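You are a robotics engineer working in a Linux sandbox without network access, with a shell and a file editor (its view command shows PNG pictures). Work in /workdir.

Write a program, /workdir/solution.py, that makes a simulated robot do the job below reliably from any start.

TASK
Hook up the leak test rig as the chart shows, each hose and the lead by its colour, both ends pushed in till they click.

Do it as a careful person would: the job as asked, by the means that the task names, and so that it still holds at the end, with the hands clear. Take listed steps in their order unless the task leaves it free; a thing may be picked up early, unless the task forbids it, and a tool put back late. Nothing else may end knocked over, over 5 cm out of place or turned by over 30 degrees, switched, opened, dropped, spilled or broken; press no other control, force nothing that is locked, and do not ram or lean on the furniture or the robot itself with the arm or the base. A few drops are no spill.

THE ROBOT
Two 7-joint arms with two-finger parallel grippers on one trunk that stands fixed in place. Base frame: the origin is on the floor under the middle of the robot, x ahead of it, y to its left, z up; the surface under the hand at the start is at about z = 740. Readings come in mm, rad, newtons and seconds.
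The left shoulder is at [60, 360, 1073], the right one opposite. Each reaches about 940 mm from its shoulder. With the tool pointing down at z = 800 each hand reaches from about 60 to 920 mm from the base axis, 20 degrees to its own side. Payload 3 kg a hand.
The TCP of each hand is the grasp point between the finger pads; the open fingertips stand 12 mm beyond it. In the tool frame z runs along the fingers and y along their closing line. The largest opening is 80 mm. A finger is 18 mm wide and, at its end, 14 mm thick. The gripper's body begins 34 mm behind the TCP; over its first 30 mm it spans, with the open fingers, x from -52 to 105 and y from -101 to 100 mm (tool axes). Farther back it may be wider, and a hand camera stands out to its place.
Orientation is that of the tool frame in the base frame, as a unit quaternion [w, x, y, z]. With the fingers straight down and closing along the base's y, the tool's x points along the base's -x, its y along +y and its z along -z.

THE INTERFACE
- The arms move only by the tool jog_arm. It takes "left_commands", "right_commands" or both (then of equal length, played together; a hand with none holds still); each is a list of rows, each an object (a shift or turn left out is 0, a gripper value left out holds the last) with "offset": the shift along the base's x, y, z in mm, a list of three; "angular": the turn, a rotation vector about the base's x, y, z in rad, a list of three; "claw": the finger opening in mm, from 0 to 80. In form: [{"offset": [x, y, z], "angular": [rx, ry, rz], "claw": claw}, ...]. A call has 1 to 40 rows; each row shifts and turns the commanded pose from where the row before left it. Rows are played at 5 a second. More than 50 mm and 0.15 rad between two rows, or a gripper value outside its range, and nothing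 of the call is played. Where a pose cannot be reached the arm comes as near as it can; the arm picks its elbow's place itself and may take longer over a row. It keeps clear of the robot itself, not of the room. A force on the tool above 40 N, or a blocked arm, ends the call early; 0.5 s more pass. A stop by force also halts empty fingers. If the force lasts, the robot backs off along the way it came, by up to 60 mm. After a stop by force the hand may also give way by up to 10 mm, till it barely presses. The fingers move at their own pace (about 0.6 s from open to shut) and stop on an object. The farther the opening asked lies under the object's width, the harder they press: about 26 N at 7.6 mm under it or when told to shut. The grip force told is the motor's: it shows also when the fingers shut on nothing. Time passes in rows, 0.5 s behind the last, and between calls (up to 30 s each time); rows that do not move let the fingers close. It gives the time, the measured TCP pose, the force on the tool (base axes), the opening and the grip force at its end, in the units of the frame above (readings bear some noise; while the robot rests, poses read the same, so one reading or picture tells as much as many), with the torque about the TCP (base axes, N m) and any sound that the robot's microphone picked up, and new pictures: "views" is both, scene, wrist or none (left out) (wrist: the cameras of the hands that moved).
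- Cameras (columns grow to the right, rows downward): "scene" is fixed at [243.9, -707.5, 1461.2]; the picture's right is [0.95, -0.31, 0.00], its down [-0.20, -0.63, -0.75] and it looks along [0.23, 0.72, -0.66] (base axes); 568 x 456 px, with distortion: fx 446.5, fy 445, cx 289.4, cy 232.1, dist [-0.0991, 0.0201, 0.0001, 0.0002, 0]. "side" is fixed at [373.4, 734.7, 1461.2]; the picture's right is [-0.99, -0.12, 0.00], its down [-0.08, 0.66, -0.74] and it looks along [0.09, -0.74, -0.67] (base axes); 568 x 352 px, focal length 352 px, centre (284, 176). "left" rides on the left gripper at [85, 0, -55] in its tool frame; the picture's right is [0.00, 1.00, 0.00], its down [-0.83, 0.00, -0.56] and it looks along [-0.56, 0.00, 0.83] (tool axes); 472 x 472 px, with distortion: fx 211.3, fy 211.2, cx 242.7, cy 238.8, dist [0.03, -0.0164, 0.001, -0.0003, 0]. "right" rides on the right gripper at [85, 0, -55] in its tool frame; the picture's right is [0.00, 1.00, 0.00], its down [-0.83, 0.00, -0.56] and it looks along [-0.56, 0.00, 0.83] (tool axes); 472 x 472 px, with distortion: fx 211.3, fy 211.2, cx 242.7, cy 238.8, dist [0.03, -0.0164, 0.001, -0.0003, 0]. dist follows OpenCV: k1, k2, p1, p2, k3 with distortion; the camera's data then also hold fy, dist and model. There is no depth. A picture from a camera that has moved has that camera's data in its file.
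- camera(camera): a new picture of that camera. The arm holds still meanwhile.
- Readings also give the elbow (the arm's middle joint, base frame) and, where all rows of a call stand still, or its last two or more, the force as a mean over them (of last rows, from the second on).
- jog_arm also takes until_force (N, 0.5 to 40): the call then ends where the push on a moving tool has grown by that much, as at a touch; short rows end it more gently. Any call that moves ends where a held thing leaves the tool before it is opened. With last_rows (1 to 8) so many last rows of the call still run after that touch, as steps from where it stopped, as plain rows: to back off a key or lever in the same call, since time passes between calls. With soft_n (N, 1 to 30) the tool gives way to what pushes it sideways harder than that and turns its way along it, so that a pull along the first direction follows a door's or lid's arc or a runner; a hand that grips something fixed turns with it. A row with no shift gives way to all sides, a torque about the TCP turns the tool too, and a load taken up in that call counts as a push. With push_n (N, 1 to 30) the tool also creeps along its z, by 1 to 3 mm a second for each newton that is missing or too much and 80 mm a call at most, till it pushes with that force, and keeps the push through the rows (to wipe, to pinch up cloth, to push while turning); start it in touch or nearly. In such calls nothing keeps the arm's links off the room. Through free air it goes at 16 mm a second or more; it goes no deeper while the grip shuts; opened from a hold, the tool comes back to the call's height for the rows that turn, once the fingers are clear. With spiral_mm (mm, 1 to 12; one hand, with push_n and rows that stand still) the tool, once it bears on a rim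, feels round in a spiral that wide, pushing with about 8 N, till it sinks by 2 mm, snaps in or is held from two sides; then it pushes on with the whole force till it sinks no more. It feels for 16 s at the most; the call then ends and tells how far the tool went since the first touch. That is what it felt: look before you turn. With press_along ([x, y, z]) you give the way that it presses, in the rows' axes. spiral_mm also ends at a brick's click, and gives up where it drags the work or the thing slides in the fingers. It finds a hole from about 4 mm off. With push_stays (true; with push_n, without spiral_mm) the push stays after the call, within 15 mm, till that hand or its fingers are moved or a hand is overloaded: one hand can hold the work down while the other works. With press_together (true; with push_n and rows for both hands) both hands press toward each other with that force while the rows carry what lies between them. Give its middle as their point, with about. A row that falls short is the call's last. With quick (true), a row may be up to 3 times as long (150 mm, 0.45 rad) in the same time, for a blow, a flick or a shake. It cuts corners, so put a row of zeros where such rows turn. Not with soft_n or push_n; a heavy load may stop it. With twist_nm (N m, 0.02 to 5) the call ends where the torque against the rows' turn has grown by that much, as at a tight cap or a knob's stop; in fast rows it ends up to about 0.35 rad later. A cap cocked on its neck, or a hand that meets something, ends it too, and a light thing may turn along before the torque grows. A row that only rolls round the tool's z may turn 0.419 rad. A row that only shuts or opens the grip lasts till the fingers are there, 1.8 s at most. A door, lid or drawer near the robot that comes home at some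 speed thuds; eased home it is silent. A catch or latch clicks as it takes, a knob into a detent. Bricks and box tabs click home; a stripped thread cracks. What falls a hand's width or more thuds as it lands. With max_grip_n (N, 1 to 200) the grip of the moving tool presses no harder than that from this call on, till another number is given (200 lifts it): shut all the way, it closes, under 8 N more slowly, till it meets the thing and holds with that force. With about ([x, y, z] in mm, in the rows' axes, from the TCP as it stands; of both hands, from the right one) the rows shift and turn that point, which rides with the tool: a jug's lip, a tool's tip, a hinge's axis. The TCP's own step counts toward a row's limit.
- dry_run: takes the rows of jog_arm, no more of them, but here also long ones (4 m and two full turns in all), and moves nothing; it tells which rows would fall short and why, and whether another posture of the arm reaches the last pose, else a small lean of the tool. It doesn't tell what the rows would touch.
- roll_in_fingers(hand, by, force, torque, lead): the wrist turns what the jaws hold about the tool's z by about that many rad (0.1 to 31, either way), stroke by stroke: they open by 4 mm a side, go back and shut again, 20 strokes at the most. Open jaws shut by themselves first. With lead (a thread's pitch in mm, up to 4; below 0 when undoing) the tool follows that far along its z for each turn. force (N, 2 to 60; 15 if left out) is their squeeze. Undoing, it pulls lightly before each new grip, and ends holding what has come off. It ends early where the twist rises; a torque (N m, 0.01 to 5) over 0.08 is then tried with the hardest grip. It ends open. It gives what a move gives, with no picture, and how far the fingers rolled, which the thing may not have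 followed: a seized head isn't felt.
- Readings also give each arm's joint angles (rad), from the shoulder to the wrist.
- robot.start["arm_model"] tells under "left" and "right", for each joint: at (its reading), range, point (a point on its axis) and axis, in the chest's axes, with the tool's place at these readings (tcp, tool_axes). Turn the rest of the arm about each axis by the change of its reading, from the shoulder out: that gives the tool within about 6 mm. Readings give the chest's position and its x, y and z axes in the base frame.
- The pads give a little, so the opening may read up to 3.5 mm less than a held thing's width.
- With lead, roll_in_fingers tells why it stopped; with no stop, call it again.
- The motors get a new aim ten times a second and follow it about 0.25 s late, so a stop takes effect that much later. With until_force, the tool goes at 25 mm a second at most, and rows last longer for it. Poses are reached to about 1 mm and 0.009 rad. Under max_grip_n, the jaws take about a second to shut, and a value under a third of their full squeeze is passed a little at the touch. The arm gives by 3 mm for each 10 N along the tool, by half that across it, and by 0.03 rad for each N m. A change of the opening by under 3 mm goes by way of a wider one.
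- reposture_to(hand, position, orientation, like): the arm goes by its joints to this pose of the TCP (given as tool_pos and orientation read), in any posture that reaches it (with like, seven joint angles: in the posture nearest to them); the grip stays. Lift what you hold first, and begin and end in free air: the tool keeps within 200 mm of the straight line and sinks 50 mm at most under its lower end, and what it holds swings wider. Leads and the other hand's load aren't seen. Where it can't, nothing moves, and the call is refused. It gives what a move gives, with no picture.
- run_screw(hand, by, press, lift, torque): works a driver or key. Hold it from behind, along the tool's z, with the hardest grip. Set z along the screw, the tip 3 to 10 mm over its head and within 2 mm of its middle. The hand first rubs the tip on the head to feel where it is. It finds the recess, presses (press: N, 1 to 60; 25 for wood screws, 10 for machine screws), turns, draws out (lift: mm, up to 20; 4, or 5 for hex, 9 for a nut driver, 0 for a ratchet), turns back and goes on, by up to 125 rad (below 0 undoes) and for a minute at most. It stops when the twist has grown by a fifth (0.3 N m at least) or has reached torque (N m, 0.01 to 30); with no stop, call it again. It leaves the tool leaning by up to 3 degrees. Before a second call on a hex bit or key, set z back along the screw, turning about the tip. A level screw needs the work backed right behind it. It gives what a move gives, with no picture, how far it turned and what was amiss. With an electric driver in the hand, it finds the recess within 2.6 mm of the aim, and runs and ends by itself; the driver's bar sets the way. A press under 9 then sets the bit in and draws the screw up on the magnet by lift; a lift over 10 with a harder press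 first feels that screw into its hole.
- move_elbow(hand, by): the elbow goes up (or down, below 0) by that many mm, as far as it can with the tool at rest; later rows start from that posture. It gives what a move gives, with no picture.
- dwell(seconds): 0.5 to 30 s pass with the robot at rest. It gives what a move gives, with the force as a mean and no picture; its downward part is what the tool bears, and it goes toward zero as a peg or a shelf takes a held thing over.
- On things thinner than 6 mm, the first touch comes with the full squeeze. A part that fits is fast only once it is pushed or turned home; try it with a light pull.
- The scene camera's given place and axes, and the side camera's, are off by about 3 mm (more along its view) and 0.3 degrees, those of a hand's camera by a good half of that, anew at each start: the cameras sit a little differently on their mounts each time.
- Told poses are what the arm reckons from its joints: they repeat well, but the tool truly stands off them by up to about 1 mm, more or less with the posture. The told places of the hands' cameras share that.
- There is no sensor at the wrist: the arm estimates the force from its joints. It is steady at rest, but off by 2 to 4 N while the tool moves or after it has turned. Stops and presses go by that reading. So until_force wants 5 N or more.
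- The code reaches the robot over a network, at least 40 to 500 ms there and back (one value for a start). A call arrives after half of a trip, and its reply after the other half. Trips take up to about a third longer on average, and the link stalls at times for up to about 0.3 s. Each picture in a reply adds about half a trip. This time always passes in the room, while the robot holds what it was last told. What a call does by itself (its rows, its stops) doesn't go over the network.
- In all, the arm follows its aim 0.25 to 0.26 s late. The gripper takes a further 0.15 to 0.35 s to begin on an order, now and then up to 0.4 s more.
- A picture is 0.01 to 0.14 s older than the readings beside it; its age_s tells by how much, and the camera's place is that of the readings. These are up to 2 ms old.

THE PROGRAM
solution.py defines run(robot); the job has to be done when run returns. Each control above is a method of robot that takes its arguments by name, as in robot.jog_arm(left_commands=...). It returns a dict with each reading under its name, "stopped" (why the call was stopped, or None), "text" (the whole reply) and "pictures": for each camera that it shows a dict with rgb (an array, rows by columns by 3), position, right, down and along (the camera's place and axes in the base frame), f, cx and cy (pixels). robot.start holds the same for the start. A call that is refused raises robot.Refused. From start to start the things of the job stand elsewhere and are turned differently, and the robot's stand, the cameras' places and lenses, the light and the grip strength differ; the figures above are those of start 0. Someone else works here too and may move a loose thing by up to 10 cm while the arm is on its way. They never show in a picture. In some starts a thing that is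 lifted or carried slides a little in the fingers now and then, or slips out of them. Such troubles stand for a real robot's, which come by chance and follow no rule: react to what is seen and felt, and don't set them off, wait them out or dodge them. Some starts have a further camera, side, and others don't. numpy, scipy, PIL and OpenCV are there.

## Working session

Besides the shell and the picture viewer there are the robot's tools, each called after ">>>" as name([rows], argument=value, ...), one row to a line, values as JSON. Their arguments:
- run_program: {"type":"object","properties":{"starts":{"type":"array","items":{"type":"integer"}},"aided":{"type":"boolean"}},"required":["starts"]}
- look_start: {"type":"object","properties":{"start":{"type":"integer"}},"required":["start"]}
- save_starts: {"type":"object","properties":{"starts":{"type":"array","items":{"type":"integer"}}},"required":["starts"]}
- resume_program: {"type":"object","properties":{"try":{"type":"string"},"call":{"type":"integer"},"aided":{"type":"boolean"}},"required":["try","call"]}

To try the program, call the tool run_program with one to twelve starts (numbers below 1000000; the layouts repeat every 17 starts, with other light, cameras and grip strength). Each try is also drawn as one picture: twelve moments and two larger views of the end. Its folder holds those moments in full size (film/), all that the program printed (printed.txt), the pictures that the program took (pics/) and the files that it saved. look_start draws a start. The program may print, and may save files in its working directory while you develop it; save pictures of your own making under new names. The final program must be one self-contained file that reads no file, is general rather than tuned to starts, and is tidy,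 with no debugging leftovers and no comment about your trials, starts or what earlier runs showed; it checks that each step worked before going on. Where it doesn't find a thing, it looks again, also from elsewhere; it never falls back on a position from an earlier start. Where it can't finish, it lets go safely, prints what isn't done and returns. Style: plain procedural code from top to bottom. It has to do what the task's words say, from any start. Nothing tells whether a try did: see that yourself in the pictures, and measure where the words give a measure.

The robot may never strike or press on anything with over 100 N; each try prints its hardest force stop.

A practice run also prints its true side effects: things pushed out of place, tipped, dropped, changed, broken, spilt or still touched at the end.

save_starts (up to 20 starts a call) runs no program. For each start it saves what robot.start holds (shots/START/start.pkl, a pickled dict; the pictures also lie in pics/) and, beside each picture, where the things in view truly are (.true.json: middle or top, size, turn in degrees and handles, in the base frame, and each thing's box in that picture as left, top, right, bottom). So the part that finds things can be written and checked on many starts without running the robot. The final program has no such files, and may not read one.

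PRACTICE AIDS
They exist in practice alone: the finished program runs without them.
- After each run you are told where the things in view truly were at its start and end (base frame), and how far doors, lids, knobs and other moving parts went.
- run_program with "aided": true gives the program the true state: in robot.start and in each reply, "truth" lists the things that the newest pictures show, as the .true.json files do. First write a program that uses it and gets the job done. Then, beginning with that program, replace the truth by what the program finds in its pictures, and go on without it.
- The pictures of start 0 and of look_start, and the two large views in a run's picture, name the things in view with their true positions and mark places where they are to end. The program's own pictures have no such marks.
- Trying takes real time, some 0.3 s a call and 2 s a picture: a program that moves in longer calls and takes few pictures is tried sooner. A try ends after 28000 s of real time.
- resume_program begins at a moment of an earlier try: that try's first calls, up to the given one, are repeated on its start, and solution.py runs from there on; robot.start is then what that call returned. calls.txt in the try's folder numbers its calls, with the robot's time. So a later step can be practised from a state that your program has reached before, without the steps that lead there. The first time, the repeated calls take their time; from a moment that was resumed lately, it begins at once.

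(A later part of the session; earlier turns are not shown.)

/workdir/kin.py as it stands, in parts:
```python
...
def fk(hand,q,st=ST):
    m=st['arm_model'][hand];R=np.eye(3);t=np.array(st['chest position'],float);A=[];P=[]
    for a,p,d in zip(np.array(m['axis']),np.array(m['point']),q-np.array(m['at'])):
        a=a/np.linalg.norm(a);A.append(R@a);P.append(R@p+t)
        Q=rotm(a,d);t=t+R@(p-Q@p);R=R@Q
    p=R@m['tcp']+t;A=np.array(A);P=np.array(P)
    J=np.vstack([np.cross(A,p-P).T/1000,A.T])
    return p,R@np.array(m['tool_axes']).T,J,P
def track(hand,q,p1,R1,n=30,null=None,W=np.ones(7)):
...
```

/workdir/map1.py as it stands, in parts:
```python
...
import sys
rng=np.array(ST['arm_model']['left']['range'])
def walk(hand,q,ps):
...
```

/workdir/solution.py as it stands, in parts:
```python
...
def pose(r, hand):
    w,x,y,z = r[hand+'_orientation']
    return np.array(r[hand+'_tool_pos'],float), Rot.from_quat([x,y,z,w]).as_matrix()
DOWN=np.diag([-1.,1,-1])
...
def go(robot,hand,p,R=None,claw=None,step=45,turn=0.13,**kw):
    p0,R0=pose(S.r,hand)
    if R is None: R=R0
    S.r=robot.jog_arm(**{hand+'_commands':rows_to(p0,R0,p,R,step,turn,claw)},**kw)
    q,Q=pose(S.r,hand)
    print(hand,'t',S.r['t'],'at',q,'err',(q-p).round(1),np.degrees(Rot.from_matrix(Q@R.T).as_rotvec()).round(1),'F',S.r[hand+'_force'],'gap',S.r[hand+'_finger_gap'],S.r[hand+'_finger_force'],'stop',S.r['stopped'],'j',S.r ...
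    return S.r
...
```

```bash
cd /workdir
mkdir -p src; cat > src/p1_geometry.py <<'E'
"""Hook up the leak test rig as its chart shows.

The hand cameras find the ports and read the chart. The hoses are drawn apart to
their own sides, and then each end is picked up and pushed in till it clicks.

Lengths are in mm, angles in degrees. All work is done in the rig's frame: x into
the devices and zero at their fronts, y to the left along the row of ports and zero
at its middle, z up from the bench. A pose is (x, y, z, heading, lean): the hand's
camera lies toward the heading, and the fingers lean toward it.
"""
from types import SimpleNamespace

import cv2
import numpy as np
from scipy import ndimage
from scipy.sparse import coo_matrix
from scipy.sparse.csgraph import dijkstra
from scipy.spatial.transform import Rotation

HANDS = ("left", "right")
SIDE = {"left": 1, "right": -1}
COLOURS = ("yellow", "red", "blue", "green", "black")

BENCH_HEIGHT = 740.0    # in the base frame, roughly
PORTS = 10
PORT_HEIGHT = 50.0
RADIUS = 7.5            # of a coupling's body
BODY = 28.0             # length of a coupling's body
FERRULE = 10.0
PIN = {"yellow": 16.0, "red": 16.0, "blue": 16.0, "green": 16.0, "black": 11.0}
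HOSE = 440.0            # length between the ferrules


class Trouble(Exception):
    """A step did not work as planned."""


# ---------------------------------------------------------------- geometry

def unit(heading):
    """The level direction of a heading."""
    angle = np.radians(heading)
    return np.stack([np.cos(angle), np.sin(angle)], -1)


def heading_of(vector):
    return np.degrees(np.arctan2(vector[..., 1], vector[..., 0]))


def wrap(angle):
    return (angle + 180) % 360 - 180


def tool_axes(poses):
    """The tool's axes, as matrix columns, for one pose or for an array of them."""
    poses = np.asarray(poses, float)
    heading, lean = np.radians(poses[..., 3]), np.radians(poses[..., 4])
    c, s, cl, sl = np.cos(heading), np.sin(heading), np.cos(lean), np.sin(lean)
    return np.stack([np.stack([c * cl, s * cl, sl], -1),
                     np.stack([s, -c, 0 * c], -1),
                     np.stack([c * sl, s * sl, -cl], -1)], -1)


def between(waypoints, step, turn):
    """Poses along the waypoints, at most step mm and turn degrees apart, without the first."""
    waypoints = np.asarray(waypoints, float)
    poses = []
    for start, end in zip(waypoints, waypoints[1:]):
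        change = end - start
        count = max(1, int(np.ceil(max(np.linalg.norm(change[:3]) / step, np.hypot(*change[3:]) / turn))))
        poses += [start + change * k / count for k in range(1, count + 1)]
    return np.array(poses)


def grid(*ranges):
    return np.stack(np.meshgrid(*ranges, indexing="ij"), -1)


# ---------------------------------------------------------------- pictures

def take_picture(job, hand):
    """A picture from a hand's camera, with the camera's place in the rig's frame."""
    data = job.robot.camera(camera=hand)["pictures"][hand]
    return SimpleNamespace(
        rgb=np.asarray(data["rgb"], np.float32),
        place=(np.asarray(data["position"]) - job.origin) @ job.axes,
        axes=np.array([data["right"], data["down"], data["along"]]) @ job.axes,
        focal=np.array([data["f"], data.get("fy", data["f"])]),
        centre=np.array([data["cx"], data["cy"]]),
        dist=np.asarray(data.get("dist", np.zeros(5)), float),
        tool=measured_pose(job, hand), gap=job.reading[hand + "_finger_gap"])


def project(picture, points):
    """The pixels at which points show; far outside the picture for those out of view."""
    local = (np.asarray(points, float) - picture.place) @ picture.axes.T
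    depth = np.maximum(local[..., 2], 1e-3)
    x, y = local[..., 0] / depth, local[..., 1] / depth
    k1, k2, p1, p2, k3 = picture.dist
    r2 = np.minimum(x * x + y * y, 3.0)
    gain = 1 + r2 * (k1 + r2 * (k2 + r2 * k3))
    bent = np.stack([x * gain + 2 * p1 * x * y + p2 * (r2 + 2 * x * x),
                     y * gain + p1 * (r2 + 2 * y * y) + 2 * p2 * x * y], -1)
    return np.clip(bent * picture.focal + picture.centre, -3000, 3000)


def sample(image, pixels):
    """The image's values at an array of pixels; zero outside it."""
    flat = pixels.reshape(-1, 2).astype(np.float32)
    count = len(flat)
    flat = np.vstack([flat, np.zeros((-count % 1000, 2), np.float32)]).reshape(-1, 1000, 2)
    values = cv2.remap(image, flat, None, cv2.INTER_LINEAR, borderMode=cv2.BORDER_CONSTANT)
    return values.reshape(-1, *image.shape[2:])[:count].reshape(*pixels.shape[:-1], *image.shape[2:])


def box_points(xs, ys, zs, spacing):
    """Points along the edges of a box."""
    lines = [np.linspace(low, high, int(np.ceil(abs(high - low) / spacing)) + 1) for low, high in (xs, ys, zs)]
    edges = grid(lines[0], ys, zs), grid(xs, lines[1], zs), grid(xs, ys, lines[2])
    return np.unique(np.vstack([edge.reshape(-1, 3) for edge in edges]), axis=0)


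def open_view(picture):
    """1 where the picture shows the room, 0 where the hand itself is in the way."""
    view = np.ones(picture.rgb.shape[:2], np.float32)
    parts = [box_points((-30, 30), (-101, 101), (-34, -45), 10)]
    for sign in (1, -1):
        inner = picture.gap / 2 - 1.5
        parts.append(box_points((-11, 11), (sign * inner, sign * (inner + 17)), (14, -9), 10))
        parts.append(np.vstack([parts[-1][parts[-1][:, 2] < -8],
                                box_points((-13, 13), (sign * (inner + 2), sign * (inner + 31)), (-28, -40), 10)]))
    tcp, axes = picture.tool
    for part in parts:
        hull = cv2.convexHull(project(picture, tcp + part @ axes.T).round().astype(np.int32))
        cv2.fillConvexPoly(view, hull, 0)
    view[:2], view[-2:], view[:, :2], view[:, -2:] = 0, 0, 0, 0
    return cv2.erode(view, np.ones((5, 5)))


def peaks(score, spacing, least):
    """Indices of the local maxima of a map that exceed least, best first."""
    found = np.argwhere((score == ndimage.maximum_filter(score, spacing)) & (score > least))
    return found[np.argsort(-score[tuple(found.T)])]


E
cat > src/p2_arms.py <<'E'
# ---------------------------------------------------------------- arms

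def measured_pose(job, hand):
    """The TCP and the tool's axes as last read."""
    w, x, y, z = job.reading[hand + "_orientation"]
    tcp = (np.asarray(job.reading[hand + "_tool_pos"]) - job.origin) @ job.axes
    return tcp, job.axes.T @ Rotation.from_quat([x, y, z, w]).as_matrix()


def pose_of(tcp, axes, near=0.0):
    """The pose of a TCP and tool axes, with its heading within half a turn of near."""
    heading = heading_of(np.array([-axes[1, 1], axes[0, 1]]))
    return np.array([*tcp, near + wrap(heading - near), np.degrees(np.arctan2(axes[2, 0], -axes[2, 2]))])


def where(job, hand, near=0.0):
    return pose_of(*measured_pose(job, hand), near)


def arm_chain(job, hand, angles):
    """For rows of joint angles: the TCPs, tool axes, Jacobians and joint places."""
    model = job.robot.start["arm_model"][hand]
    chest = job.axes.T @ np.array(job.reading["chest axes"]).T
    turn = np.tile(chest, (len(angles), 1, 1))
    shift = np.tile((np.array(job.reading["chest position"]) - job.origin) @ job.axes, (len(angles), 1))
    axes, places = [], []
    for axis, point, change in zip(np.array(model["axis"]), np.array(model["point"]), (angles - model["at"]).T):
        axes.append(turn @ axis)
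        places.append(turn @ point + shift)
        turn = turn @ Rotation.from_rotvec(change[:, None] * axis).as_matrix()
        shift = places[-1] - turn @ point
    tcp = turn @ model["tcp"] + shift
    axes, places = np.stack(axes, 1), np.stack(places, 1)
    jacobian = np.concatenate([np.cross(axes, tcp[:, None] - places) / 1000, axes], 2).transpose(0, 2, 1)
    return tcp, turn @ np.array(model["tool_axes"]).T, jacobian, places


def step_to(job, hand, angles, pose):
    """The least change of the joints that brings the tool to a near pose, as the arm makes it."""
    tcp, axes, jacobian, _ = arm_chain(job, hand, angles)
    twist = Rotation.from_matrix(tool_axes(pose) @ axes.transpose(0, 2, 1)).as_rotvec()
    error = np.concatenate([(pose[:3] - tcp) / 1000, twist], 1)[..., None]
    across = jacobian.transpose(0, 2, 1)
    return angles + (across @ np.linalg.solve(jacobian @ across + 1e-4 * np.eye(6), error))[..., 0]


def postures_at(job, hand, pose):
    """Joint angles that reach a pose, with the elbow swung to all sides."""
    model = job.robot.start["arm_model"][hand]
    angles = np.array([model["at"]])
    tcp, axes, _, _ = arm_chain(job, hand, angles)
    start = pose_of(tcp[0], axes[0], 180 * SIDE[hand])
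    end = np.array([*pose[:3], 60 * SIDE[hand] + wrap(pose[3] - 60 * SIDE[hand]), pose[4]])
    for point in [*between([start, end], 60, 15), end, end]:
        angles = step_to(job, hand, angles, point)
    found, angles, swing = [angles], np.vstack([angles, angles]), None
    for _ in range(14):
        free = np.linalg.svd(arm_chain(job, hand, angles)[2])[2][:, -1]
        swing = free * np.sign((free * (free[0] * [[1], [-1]] if swing is None else swing)).sum(1))[:, None]
        angles = step_to(job, hand, angles + 0.25 * swing, pose)
        found.append(angles)
    angles = step_to(job, hand, np.vstack(found), pose)
    middle = np.mean(model["range"], 1)
    return middle + np.radians(wrap(np.degrees(angles - middle)))


def ease_of(job, hand, angles):
    """How far postures are from trouble, in rad: joint ends, a stretched arm, a stray elbow, the rig."""
    low, high = np.array(job.robot.start["arm_model"][hand]["range"]).T
    places = arm_chain(job, hand, angles)[3]
    shoulder, elbow, wrist = places[:, 0], places[:, 3], places[:, 4]
    forearm = np.stack([elbow, (elbow + wrist) / 2, wrist], 1)
    return np.min([np.minimum(angles - low, high - angles).min(1),
                   angles[:, 3] - 0.62,
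                   (elbow[:, 2] - shoulder[:, 2] - 40) / 300,
                   (SIDE[hand] * (elbow[:, 1] - shoulder[:, 1]) + 290) / 300,
                   (distance_to_rig(job, forearm).min(1) - 70) / 100], 0)


def plan_posture(job, hand, waypoints):
    """The best posture in which to begin a path, or None if the arm cannot follow it."""
    waypoints = np.asarray(waypoints, float)
    first = postures_at(job, hand, waypoints[0])
    angles, ease = first, ease_of(job, hand, first)
    for pose in between(waypoints[[0, *range(len(waypoints))]], 25, 7):
        keep = ease > 0.08
        if not keep.any():
            return None
        first, before, ease = first[keep], angles[keep], ease[keep]
        angles = step_to(job, hand, step_to(job, hand, before, pose), pose)
        missed = np.linalg.norm(arm_chain(job, hand, angles)[0] - pose[:3], axis=1) > 2
        rushed = np.abs(angles - before).max(1) > 0.45
        ease = np.where(missed | rushed, 0, np.minimum(ease, ease_of(job, hand, angles)))
    if ease.max() <= 0.08:
        return None
    travel = np.linalg.norm(first - job.robot.start["arm_model"][hand]["at"], axis=1)
    return first[np.argmax(np.where(ease > 0.08, np.minimum(ease, 0.45) - 0.06 * travel, -np.inf))]


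def rows_through(job, hand, waypoints, step, turn):
    """The poses from a hand's present aim through waypoints, and the jog rows between them."""
    tcp, axes = job.aim[hand]
    poses = between([pose_of(tcp, axes, waypoints[0][3]), *waypoints], step, turn)
    rows = []
    for pose in poses:
        twist = Rotation.from_matrix(tool_axes(pose) @ axes.T).as_rotvec()
        rows.append({"offset": (job.axes @ (pose[:3] - tcp)).tolist(), "angular": (job.axes @ twist).tolist()})
        tcp, axes = pose[:3], tool_axes(pose)
    return poses, rows


def jog(job, hand, rows, **options):
    """Play rows with one hand. Gives the reason if they were stopped."""
    job.reading = job.robot.jog_arm(**{hand + "_commands": rows}, **options)
    job.heard += " " + str(job.reading.get("heard", ""))
    if job.reading["stopped"] or "push_n" in options:
        job.aim[hand] = measured_pose(job, hand)
    return job.reading["stopped"]


def move(job, hand, *waypoints, step=40.0, turn=7.5, claw=None, **options):
    """Move a hand through waypoints. Gives the reason if it was stopped on the way."""
    poses, rows = rows_through(job, hand, waypoints, step, turn)
    if claw is not None:
        rows[0]["claw"] = float(claw)
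    for begin in range(0, len(rows), 40):
        stopped = jog(job, hand, rows[begin:begin + 40], **options)
        if stopped:
            return stopped
        reached = poses[begin:begin + 40][-1]
        job.aim[hand] = reached[:3], tool_axes(reached)
    return None


def travel(job, hand, *waypoints, **options):
    """Move a hand through free air, and check that it arrived."""
    stopped = move(job, hand, *waypoints, **options)
    goal = np.asarray(waypoints[-1], float)
    if stopped or np.abs(where(job, hand, goal[3]) - goal).max() > 5:
        job.aim[hand] = measured_pose(job, hand)
        raise Trouble(f"the {hand} hand did not get where it should ({stopped or 'out of reach'})")


def set_fingers(job, hand, gap):
    """Open or shut the fingers. Gives their gap."""
    jog(job, hand, [{"claw": float(gap)}])
    return job.reading[hand + "_finger_gap"]


def check_reach(job, hand, waypoints):
    """Ask the robot whether a hand can follow waypoints from where it is."""
    rows = rows_through(job, hand, waypoints, 150, 30)[1]
    text = job.robot.dry_run(**{hand + "_commands": rows[:40]})["text"]
    if "would fall short" in text:
        raise Trouble(text)


def take_posture(job, hand, pose, angles=None):
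    """Bring an empty hand by its joints to a pose high above the bench."""
    if angles is None:
        angles = plan_posture(job, hand, [pose])
    if angles is None:
        raise Trouble(f"the {hand} arm cannot reach {np.round(pose)}")
    x, y, z, w = Rotation.from_matrix(job.axes @ tool_axes(pose)).as_quat()
    try:
        job.reading = job.robot.reposture_to(hand=hand, position=(job.origin + job.axes @ pose[:3]).tolist(),
                                             orientation=[w, x, y, z], like=angles.tolist())
    except job.robot.Refused as refusal:
        raise Trouble(str(refusal)) from refusal
    job.aim[hand] = measured_pose(job, hand)
    if job.reading["stopped"] or np.linalg.norm(job.aim[hand][0] - pose[:3]) > 10:
        raise Trouble(f"the {hand} arm did not take its posture ({job.reading['stopped']})")


def distance_to_rig(job, points):
    """How far points are from the devices, the chart and the couplings that are plugged in."""
    distance = np.full(points.shape[:-1], 1000.0)
    plugs = [((-BODY - FERRULE, y - 11, PORT_HEIGHT - 11), (0, y + 11, PORT_HEIGHT + 11))
             for y in job.ports[sorted(job.plugged), 1]]
    for low, high in np.array(job.boxes + plugs).reshape(-1, 2, 3):
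        outside = np.maximum(np.maximum(low - points, points - high), 0)
        distance = np.minimum(distance, np.sqrt((outside * outside).sum(-1)))
    return distance


E
cat > src/p3_rig.py <<'E'
# ---------------------------------------------------------------- the rig and its chart

def port_score(picture, centres):
    """How much the picture looks like a port (hole, brass disc, dark rim, panel) at each centre."""
    rings = np.array([(0.0, 1, 0.0, 0.0), (2.0, 4, 0.1, 0.1), (6.3, 12, 0.75, 1.0),
                      (10.3, 12, 0.3, 0.2), (14.5, 12, 1.0, 0.0)])
    counts = rings[:, 1].astype(int)
    radius, _, light, brass = np.repeat(rings, counts, 0).T
    angles = np.concatenate([2 * np.pi * (np.arange(count) + 0.5) / count for count in counts])
    offsets = np.stack([0 * radius, radius * np.cos(angles), radius * np.sin(angles)], -1)
    log = np.log(picture.rgb + 12)
    features = np.dstack([log.mean(2), log[..., :2].mean(2) - log[..., 2], open_view(picture)])
    values = sample(features, project(picture, centres[..., None, :] + offsets))
    score = 0
    for channel, pattern in enumerate((light, brass)):
        seen = values[..., channel] - values[..., channel].mean(-1, keepdims=True)
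        pattern = (pattern - pattern.mean()) / np.linalg.norm(pattern - pattern.mean())
        score = score + seen @ pattern / np.sqrt((seen * seen).sum(-1) + 0.04 ** 2 * len(pattern)) / 2
    return score * (values[..., 2].min(-1) > 0.5)


def sight_port(picture, near, reach):
    """The direction in which a picture shows the port that lies near a place, and how clearly."""
    for steps in (np.arange(-reach, reach + 0.1, 1.0), np.arange(-1, 1.1, 0.2)):
        centres = near + grid([0.0], steps, steps).reshape(-1, 3)
        score = port_score(picture, centres)
        near = centres[score.argmax()]
    return (near - picture.place) / np.linalg.norm(near - picture.place), score.max()


def row_of_ports(pictures):
    """The ports that show in one straight row, from left to right."""
    centres = grid(np.arange(400, 900, 2.5), np.arange(-650, 650, 2.5), [PORT_HEIGHT])[:, :, 0]
    score = np.max([[port_score(picture, part) for part in np.split(centres, 8)] for picture in pictures], 0)
    score = np.concatenate(score)
    found = tuple(peaks(score, 15, 0.35)[:40].T)
    places, weights = centres[found], score[found]
    best = np.zeros(len(places), bool)
    for first in places:
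        for second in places:
            if second[1] - first[1] > 200:
                inside = np.abs((places - first)[:, :2] @ unit(heading_of(second - first) + 90)) < 9
                if weights[inside].sum() > weights[best].sum():
                    best = inside
    places = places[best][:PORTS]
    return places[np.argsort(-places[:, 1])]


def set_frame(job, ports):
    """Put the rig's frame on the row of ports, and note the room that the rig takes up."""
    slope = np.polyfit(ports[:, 1], ports[:, 0], 1)[0]
    turn = Rotation.from_euler("z", -np.arctan(slope)).as_matrix()
    along = (ports - ports.mean(0)) @ turn[:, 1]
    origin = ports.mean(0) + turn[:, 1] * (along[0] + along[-1]) / 2 - (0, 0, PORT_HEIGHT)
    job.ports = (ports - origin) @ turn * (0, 1, 0) + (0, 0, PORT_HEIGHT)
    job.origin, job.axes = job.origin + job.axes @ origin, job.axes @ turn
    job.aim = {hand: ((tcp - origin) @ turn, turn.T @ axes) for hand, (tcp, axes) in job.aim.items()}
    y = job.ports[:, 1]
    job.boxes = [((0, y[0] - 39, 0), (80, y[0] + 39, 82)),              # tank: block
                 ((9, y[0] - 30, 0), (70, y[0] + 30, 157)),             # tank: dome
                 ((0, y[1] - 39, 0), (80, y[1] + 39, 140)),             # regulator
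                 ((0, y[6] - 30, 0), (140, y[2] + 30, 137)),            # meter
                 ((-2, y[9] - 36, 0), (120, y[7] + 36, 100)),           # chamber
                 ((80, y[9] - 40, 0), (450, y[0] + 40, 200)),           # chart: foot
                 ((160, y[9] - 40, 0), (450, y[0] + 40, 370)),          # chart: top
                 ((260, -1500, 250), (450, 1500, 1000))]                # bins and wall


def find_rig(job):
    """Find the row of ports from afar, then measure it from two sides."""
    pictures, ports = [], []
    for x, y, z in ((400, 200, 260), (380, 130, 220), (430, 280, 240)):
        for hand in HANDS:
            travel(job, hand, (x, SIDE[hand] * y, z, 180, -15), claw=80)
            pictures.append(take_picture(job, hand))
        ports = row_of_ports(pictures)
        if len(ports) == PORTS:
            break
    else:
        raise Trouble("the ports were not found")
    set_frame(job, ports)
    pictures = []
    for hand in HANDS:
        travel(job, hand, (-60, 300 * SIDE[hand], 190, 180, -15))
        pictures.append(take_picture(job, hand))
        go_to_rest(job, hand)
    for hand in HANDS:
        travel(job, hand, (-60, 100 * SIDE[hand], 190, 180, -15))
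        pictures.append(take_picture(job, hand))
        go_to_rest(job, hand)
    job.rig_pictures = pictures


def rest_pose(hand):
    """Where an idle hand waits, looking down on its own end of the bench."""
    return np.array([-131.0, 410 * SIDE[hand], 226, 180, 14])


def go_to_rest(job, hand):
    take_posture(job, hand, rest_pose(hand))


E
cat > src/dev_collect.py <<'E'
import pickle,time
def run(robot):
    job = SimpleNamespace(robot=robot, reading=robot.start, origin=np.array([0, 0, BENCH_HEIGHT]), axes=np.eye(3),
                          ports=np.zeros((0, 3)), boxes=[], plugged=set(), heard="")
    job.aim = {hand: measured_pose(job, hand) for hand in HANDS}
    find_rig(job)
    out=dict(origin=job.origin,axes=job.axes,ports=job.ports,rig=job.rig_pictures)
    out['survey']=[take_picture(job,h) for h in HANDS]
    travel(job,'left',(-131,0,226,180,14))
    out['survey'].append(take_picture(job,'left'))
    travel(job,'left',(-20,0,340,180,-45))
    out['chart']=take_picture(job,'left')
    for p in out['survey']+out['rig']+[out['chart']]: p.rgb=p.rgb.astype(np.uint8)
    pickle.dump(out,open('data.pkl','wb'))
    print(job.origin.round(1),heading_of(job.axes[:,0]).round(2),job.reading['t'])
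E
cat src/p1* src/p2* src/p3* src/dev_collect.py > solution.py
```

```text
(no output)
```

>>> run_program(starts=[26])

```text
start 26: the program ran to its end; ended at 29 s after 22 calls; force stops 0; side effects: none; picture: runs/009_start26/film.png
truly, at the start (base frame, mm): yellow hose middle [383.0, -10.0, 744.0]; yellow coupling middle [407.0, 234.0, 747.0], turned -72.0 degrees; yellow coupling middle [359.0, -254.0, 747.0], turned -140.0 degrees; red hose middle [444.0, -221.0, 744.0]; red coupling middle [411.0, 22.0, 747.0], turned -70.0 degrees; red coupling middle [472.0, -464.0, 747.0], turned -164.0 degrees; blue hose middle [462.0, -36.0, 744.0]; blue coupling middle [477.0, 205.0, 747.0], turned -175.0 degrees; blue coupling middle [475.0, -279.0, 747.0], turned -75.0 degrees; green hose middle [441.0, -153.0, 746.0]; green coupling middle [517.0, 78.0, 747.0], turned -5.0 degrees; green coupling middle [408.0, -394.0, 747.0], turned -97.0 degrees; black lead middle [555.0, 90.0, 743.0]; black plug middle [552.0, 333.0, 747.0], turned -106.0 degrees; black plug middle [558.0, -152.0, 747.0], turned -84.0 degrees; hook-up chart middle [873.0, -150.0, 920.0], turned -77.0 degrees
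truly, at the end (base frame, mm): yellow hose middle [383.0, -10.0, 744.0]; yellow coupling middle [407.0, 234.0, 747.0], turned -72.0 degrees; yellow coupling middle [359.0, -254.0, 747.0], turned -140.0 degrees; red hose middle [444.0, -221.0, 744.0]; red coupling middle [411.0, 22.0, 747.0], turned -70.0 degrees; red coupling middle [472.0, -464.0, 747.0], turned -164.0 degrees; blue hose middle [462.0, -36.0, 744.0]; blue coupling middle [477.0, 205.0, 747.0], turned -175.0 degrees; blue coupling middle [475.0, -279.0, 747.0], turned -75.0 degrees; green hose middle [441.0, -153.0, 746.0]; green coupling middle [517.0, 78.0, 747.0], turned -5.0 degrees; green coupling middle [408.0, -394.0, 747.0], turned -97.0 degrees; black lead middle [555.0, 90.0, 743.0]; black plug middle [552.0, 333.0, 747.0], turned -106.0 degrees; black plug middle [558.0, -152.0, 747.0], turned -84.0 degrees; hook-up chart middle [873.0, -150.0, 920.0], turned -77.0 degrees
[609.8 -12.5 740. ] -0.56 28.5
```

```bash
cd /workdir; cat runs/009_start26/calls.txt | tr '\n' ';'
```

```text
1 2.0 s jog_arm;2 2.2 s camera;3 4.1 s jog_arm;4 4.2 s camera;5 7.3 s jog_arm;6 7.5 s camera;7 9.4 s reposture_to;8 11.0 s jog_arm;9 11.1 s camera;10 13.1 s reposture_to;11 15.5 s jog_arm;12 15.6 s camera;13 17.7 s reposture_to;14 20.3 s jog_arm;15 20.4 s camera;16 22.5 s reposture_to;17 22.6 s camera;18 22.8 s camera;19 26.0 s jog_arm;20 26.1 s camera;21 28.5 s jog_arm;22 28.7 s camera;
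```

```bash
cd /workdir && ls && wc -l src/*
```

```text
base.py
cam.py
e1.py
e2.py
e3.py
e4.py
e5.py
e6.py
e7.py
kin.py
map1.py
mont.py
pics
ports.py
runs
shots
show.py
solution.py
src
start0
tr.py
u.py
v
v.py
   15 src/dev_collect.py
  145 src/p1_geometry.py
  185 src/p2_arms.py
  102 src/p3_rig.py
  447 total
```

```bash
cd /workdir && cat src/p1_geometry.py src/p2_arms.py
```

```text
"""Hook up the leak test rig as its chart shows.

The hand cameras find the ports and read the chart. The hoses are drawn apart to
their own sides, and then each end is picked up and pushed in till it clicks.

Lengths are in mm, angles in degrees. All work is done in the rig's frame: x into
the devices and zero at their fronts, y to the left along the row of ports and zero
at its middle, z up from the bench. A pose is (x, y, z, heading, lean): the hand's
camera lies toward the heading, and the fingers lean toward it.
"""
from types import SimpleNamespace

import cv2
import numpy as np
from scipy import ndimage
from scipy.sparse import coo_matrix
from scipy.sparse.csgraph import dijkstra
from scipy.spatial.transform import Rotation

HANDS = ("left", "right")
SIDE = {"left": 1, "right": -1}
COLOURS = ("yellow", "red", "blue", "green", "black")

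BENCH_HEIGHT = 740.0    # in the base frame, roughly
PORTS = 10
PORT_HEIGHT = 50.0
RADIUS = 7.5            # of a coupling's body
BODY = 28.0             # length of a coupling's body
FERRULE = 10.0
PIN = {"yellow": 16.0, "red": 16.0, "blue": 16.0, "green": 16.0, "black": 11.0}
HOSE = 440.0            # length between the ferrules


class Trouble(Exception):
    """A step did not work as planned."""


# ---------------------------------------------------------------- geometry

def unit(heading):
    """The level direction of a heading."""
    angle = np.radians(heading)
    return np.stack([np.cos(angle), np.sin(angle)], -1)


def heading_of(vector):
    return np.degrees(np.arctan2(vector[..., 1], vector[..., 0]))


def wrap(angle):
    return (angle + 180) % 360 - 180


def tool_axes(poses):
    """The tool's axes, as matrix columns, for one pose or for an array of them."""
    poses = np.asarray(poses, float)
    heading, lean = np.radians(poses[..., 3]), np.radians(poses[..., 4])
    c, s, cl, sl = np.cos(heading), np.sin(heading), np.cos(lean), np.sin(lean)
    return np.stack([np.stack([c * cl, s * cl, sl], -1),
                     np.stack([s, -c, 0 * c], -1),
                     np.stack([c * sl, s * sl, -cl], -1)], -1)


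def between(waypoints, step, turn):
    """Poses along the waypoints, at most step mm and turn degrees apart, without the first."""
    waypoints = np.asarray(waypoints, float)
    poses = []
    for start, end in zip(waypoints, waypoints[1:]):
        change = end - start
        count = max(1, int(np.ceil(max(np.linalg.norm(change[:3]) / step, np.hypot(*change[3:]) / turn))))
        poses += [start + change * k / count for k in range(1, count + 1)]
    return np.array(poses)


def grid(*ranges):
    return np.stack(np.meshgrid(*ranges, indexing="ij"), -1)


# ---------------------------------------------------------------- pictures

def take_picture(job, hand):
    """A picture from a hand's camera, with the camera's place in the rig's frame."""
    data = job.robot.camera(camera=hand)["pictures"][hand]
    return SimpleNamespace(
        rgb=np.asarray(data["rgb"], np.float32),
        place=(np.asarray(data["position"]) - job.origin) @ job.axes,
        axes=np.array([data["right"], data["down"], data["along"]]) @ job.axes,
        focal=np.array([data["f"], data.get("fy", data["f"])]),
        centre=np.array([data["cx"], data["cy"]]),
        dist=np.asarray(data.get("dist", np.zeros(5)), float),
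        tool=measured_pose(job, hand), gap=job.reading[hand + "_finger_gap"])


def project(picture, points):
    """The pixels at which points show; far outside the picture for those out of view."""
    local = (np.asarray(points, float) - picture.place) @ picture.axes.T
    depth = np.maximum(local[..., 2], 1e-3)
    x, y = local[..., 0] / depth, local[..., 1] / depth
    k1, k2, p1, p2, k3 = picture.dist
    r2 = np.minimum(x * x + y * y, 3.0)
    gain = 1 + r2 * (k1 + r2 * (k2 + r2 * k3))
    bent = np.stack([x * gain + 2 * p1 * x * y + p2 * (r2 + 2 * x * x),
                     y * gain + p1 * (r2 + 2 * y * y) + 2 * p2 * x * y], -1)
    return np.clip(bent * picture.focal + picture.centre, -3000, 3000)


def sample(image, pixels):
    """The image's values at an array of pixels; zero outside it."""
    flat = pixels.reshape(-1, 2).astype(np.float32)
    count = len(flat)
    flat = np.vstack([flat, np.zeros((-count % 1000, 2), np.float32)]).reshape(-1, 1000, 2)
    values = cv2.remap(image, flat, None, cv2.INTER_LINEAR, borderMode=cv2.BORDER_CONSTANT)
    return values.reshape(-1, *image.shape[2:])[:count].reshape(*pixels.shape[:-1], *image.shape[2:])


def box_points(xs, ys, zs, spacing):
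    """Points along the edges of a box."""
    lines = [np.linspace(low, high, int(np.ceil(abs(high - low) / spacing)) + 1) for low, high in (xs, ys, zs)]
    edges = grid(lines[0], ys, zs), grid(xs, lines[1], zs), grid(xs, ys, lines[2])
    return np.unique(np.vstack([edge.reshape(-1, 3) for edge in edges]), axis=0)


def open_view(picture):
    """1 where the picture shows the room, 0 where the hand itself is in the way."""
    view = np.ones(picture.rgb.shape[:2], np.float32)
    parts = [box_points((-30, 30), (-101, 101), (-34, -45), 10)]
    for sign in (1, -1):
        inner = picture.gap / 2 - 1.5
        parts.append(box_points((-11, 11), (sign * inner, sign * (inner + 17)), (14, -9), 10))
        parts.append(np.vstack([parts[-1][parts[-1][:, 2] < -8],
                                box_points((-13, 13), (sign * (inner + 2), sign * (inner + 31)), (-28, -40), 10)]))
    tcp, axes = picture.tool
    for part in parts:
        hull = cv2.convexHull(project(picture, tcp + part @ axes.T).round().astype(np.int32))
        cv2.fillConvexPoly(view, hull, 0)
    view[:2], view[-2:], view[:, :2], view[:, -2:] = 0, 0, 0, 0
    return cv2.erode(view, np.ones((5, 5)))


def peaks(score, spacing, least):
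    """Indices of the local maxima of a map that exceed least, best first."""
    found = np.argwhere((score == ndimage.maximum_filter(score, spacing)) & (score > least))
    return found[np.argsort(-score[tuple(found.T)])]


# ---------------------------------------------------------------- arms

def measured_pose(job, hand):
    """The TCP and the tool's axes as last read."""
    w, x, y, z = job.reading[hand + "_orientation"]
    tcp = (np.asarray(job.reading[hand + "_tool_pos"]) - job.origin) @ job.axes
    return tcp, job.axes.T @ Rotation.from_quat([x, y, z, w]).as_matrix()


def pose_of(tcp, axes, near=0.0):
    """The pose of a TCP and tool axes, with its heading within half a turn of near."""
    heading = heading_of(np.array([-axes[1, 1], axes[0, 1]]))
    return np.array([*tcp, near + wrap(heading - near), np.degrees(np.arctan2(axes[2, 0], -axes[2, 2]))])


def where(job, hand, near=0.0):
    return pose_of(*measured_pose(job, hand), near)


def arm_chain(job, hand, angles):
    """For rows of joint angles: the TCPs, tool axes, Jacobians and joint places."""
    model = job.robot.start["arm_model"][hand]
    chest = job.axes.T @ np.array(job.reading["chest axes"]).T
    turn = np.tile(chest, (len(angles), 1, 1))
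    shift = np.tile((np.array(job.reading["chest position"]) - job.origin) @ job.axes, (len(angles), 1))
    axes, places = [], []
    for axis, point, change in zip(np.array(model["axis"]), np.array(model["point"]), (angles - model["at"]).T):
        axes.append(turn @ axis)
        places.append(turn @ point + shift)
        turn = turn @ Rotation.from_rotvec(change[:, None] * axis).as_matrix()
        shift = places[-1] - turn @ point
    tcp = turn @ model["tcp"] + shift
    axes, places = np.stack(axes, 1), np.stack(places, 1)
    jacobian = np.concatenate([np.cross(axes, tcp[:, None] - places) / 1000, axes], 2).transpose(0, 2, 1)
    return tcp, turn @ np.array(model["tool_axes"]).T, jacobian, places


def step_to(job, hand, angles, pose):
    """The least change of the joints that brings the tool to a near pose, as the arm makes it."""
    tcp, axes, jacobian, _ = arm_chain(job, hand, angles)
    twist = Rotation.from_matrix(tool_axes(pose) @ axes.transpose(0, 2, 1)).as_rotvec()
    error = np.concatenate([(pose[:3] - tcp) / 1000, twist], 1)[..., None]
    across = jacobian.transpose(0, 2, 1)
    return angles + (across @ np.linalg.solve(jacobian @ across + 1e-4 * np.eye(6), error))[..., 0]


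def postures_at(job, hand, pose):
    """Joint angles that reach a pose, with the elbow swung to all sides."""
    model = job.robot.start["arm_model"][hand]
    angles = np.array([model["at"]])
    tcp, axes, _, _ = arm_chain(job, hand, angles)
    start = pose_of(tcp[0], axes[0], 180 * SIDE[hand])
    end = np.array([*pose[:3], 60 * SIDE[hand] + wrap(pose[3] - 60 * SIDE[hand]), pose[4]])
    for point in [*between([start, end], 60, 15), end, end]:
        angles = step_to(job, hand, angles, point)
    found, angles, swing = [angles], np.vstack([angles, angles]), None
    for _ in range(14):
        free = np.linalg.svd(arm_chain(job, hand, angles)[2])[2][:, -1]
        swing = free * np.sign((free * (free[0] * [[1], [-1]] if swing is None else swing)).sum(1))[:, None]
        angles = step_to(job, hand, angles + 0.25 * swing, pose)
        found.append(angles)
    angles = step_to(job, hand, np.vstack(found), pose)
    middle = np.mean(model["range"], 1)
    return middle + np.radians(wrap(np.degrees(angles - middle)))


def ease_of(job, hand, angles):
    """How far postures are from trouble, in rad: joint ends, a stretched arm, a stray elbow, the rig."""
    low, high = np.array(job.robot.start["arm_model"][hand]["range"]).T
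    places = arm_chain(job, hand, angles)[3]
    shoulder, elbow, wrist = places[:, 0], places[:, 3], places[:, 4]
    forearm = np.stack([elbow, (elbow + wrist) / 2, wrist], 1)
    return np.min([np.minimum(angles - low, high - angles).min(1),
                   angles[:, 3] - 0.62,
                   (elbow[:, 2] - shoulder[:, 2] - 40) / 300,
                   (SIDE[hand] * (elbow[:, 1] - shoulder[:, 1]) + 290) / 300,
                   (distance_to_rig(job, forearm).min(1) - 70) / 100], 0)


def plan_posture(job, hand, waypoints):
    """The best posture in which to begin a path, or None if the arm cannot follow it."""
    waypoints = np.asarray(waypoints, float)
    first = postures_at(job, hand, waypoints[0])
    angles, ease = first, ease_of(job, hand, first)
    for pose in between(waypoints[[0, *range(len(waypoints))]], 25, 7):
        keep = ease > 0.08
        if not keep.any():
            return None
        first, before, ease = first[keep], angles[keep], ease[keep]
        angles = step_to(job, hand, step_to(job, hand, before, pose), pose)
        missed = np.linalg.norm(arm_chain(job, hand, angles)[0] - pose[:3], axis=1) > 2
        rushed = np.abs(angles - before).max(1) > 0.45
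        ease = np.where(missed | rushed, 0, np.minimum(ease, ease_of(job, hand, angles)))
    if ease.max() <= 0.08:
        return None
    travel = np.linalg.norm(first - job.robot.start["arm_model"][hand]["at"], axis=1)
    return first[np.argmax(np.where(ease > 0.08, np.minimum(ease, 0.45) - 0.06 * travel, -np.inf))]


def rows_through(job, hand, waypoints, step, turn):
    """The poses from a hand's present aim through waypoints, and the jog rows between them."""
    tcp, axes = job.aim[hand]
    poses = between([pose_of(tcp, axes, waypoints[0][3]), *waypoints], step, turn)
    rows = []
    for pose in poses:
        twist = Rotation.from_matrix(tool_axes(pose) @ axes.T).as_rotvec()
        rows.append({"offset": (job.axes @ (pose[:3] - tcp)).tolist(), "angular": (job.axes @ twist).tolist()})
        tcp, axes = pose[:3], tool_axes(pose)
    return poses, rows


def jog(job, hand, rows, **options):
    """Play rows with one hand. Gives the reason if they were stopped."""
    job.reading = job.robot.jog_arm(**{hand + "_commands": rows}, **options)
    job.heard += " " + str(job.reading.get("heard", ""))
    if job.reading["stopped"] or "push_n" in options:
        job.aim[hand] = measured_pose(job, hand)
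    return job.reading["stopped"]


def move(job, hand, *waypoints, step=40.0, turn=7.5, claw=None, **options):
    """Move a hand through waypoints. Gives the reason if it was stopped on the way."""
    poses, rows = rows_through(job, hand, waypoints, step, turn)
    if claw is not None:
        rows[0]["claw"] = float(claw)
    for begin in range(0, len(rows), 40):
        stopped = jog(job, hand, rows[begin:begin + 40], **options)
        if stopped:
            return stopped
        reached = poses[begin:begin + 40][-1]
        job.aim[hand] = reached[:3], tool_axes(reached)
    return None


def travel(job, hand, *waypoints, **options):
    """Move a hand through free air, and check that it arrived."""
    stopped = move(job, hand, *waypoints, **options)
    goal = np.asarray(waypoints[-1], float)
    if stopped or np.abs(where(job, hand, goal[3]) - goal).max() > 5:
        job.aim[hand] = measured_pose(job, hand)
        raise Trouble(f"the {hand} hand did not get where it should ({stopped or 'out of reach'})")


def set_fingers(job, hand, gap):
    """Open or shut the fingers. Gives their gap."""
    jog(job, hand, [{"claw": float(gap)}])
    return job.reading[hand + "_finger_gap"]


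def check_reach(job, hand, waypoints):
    """Ask the robot whether a hand can follow waypoints from where it is."""
    rows = rows_through(job, hand, waypoints, 150, 30)[1]
    text = job.robot.dry_run(**{hand + "_commands": rows[:40]})["text"]
    if "would fall short" in text:
        raise Trouble(text)


def take_posture(job, hand, pose, angles=None):
    """Bring an empty hand by its joints to a pose high above the bench."""
    if angles is None:
        angles = plan_posture(job, hand, [pose])
    if angles is None:
        raise Trouble(f"the {hand} arm cannot reach {np.round(pose)}")
    x, y, z, w = Rotation.from_matrix(job.axes @ tool_axes(pose)).as_quat()
    try:
        job.reading = job.robot.reposture_to(hand=hand, position=(job.origin + job.axes @ pose[:3]).tolist(),
                                             orientation=[w, x, y, z], like=angles.tolist())
    except job.robot.Refused as refusal:
        raise Trouble(str(refusal)) from refusal
    job.aim[hand] = measured_pose(job, hand)
    if job.reading["stopped"] or np.linalg.norm(job.aim[hand][0] - pose[:3]) > 10:
        raise Trouble(f"the {hand} arm did not take its posture ({job.reading['stopped']})")


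def distance_to_rig(job, points):
    """How far points are from the devices, the chart and the couplings that are plugged in."""
    distance = np.full(points.shape[:-1], 1000.0)
    plugs = [((-BODY - FERRULE, y - 11, PORT_HEIGHT - 11), (0, y + 11, PORT_HEIGHT + 11))
             for y in job.ports[sorted(job.plugged), 1]]
    for low, high in np.array(job.boxes + plugs).reshape(-1, 2, 3):
        outside = np.maximum(np.maximum(low - points, points - high), 0)
        distance = np.minimum(distance, np.sqrt((outside * outside).sum(-1)))
    return distance
```

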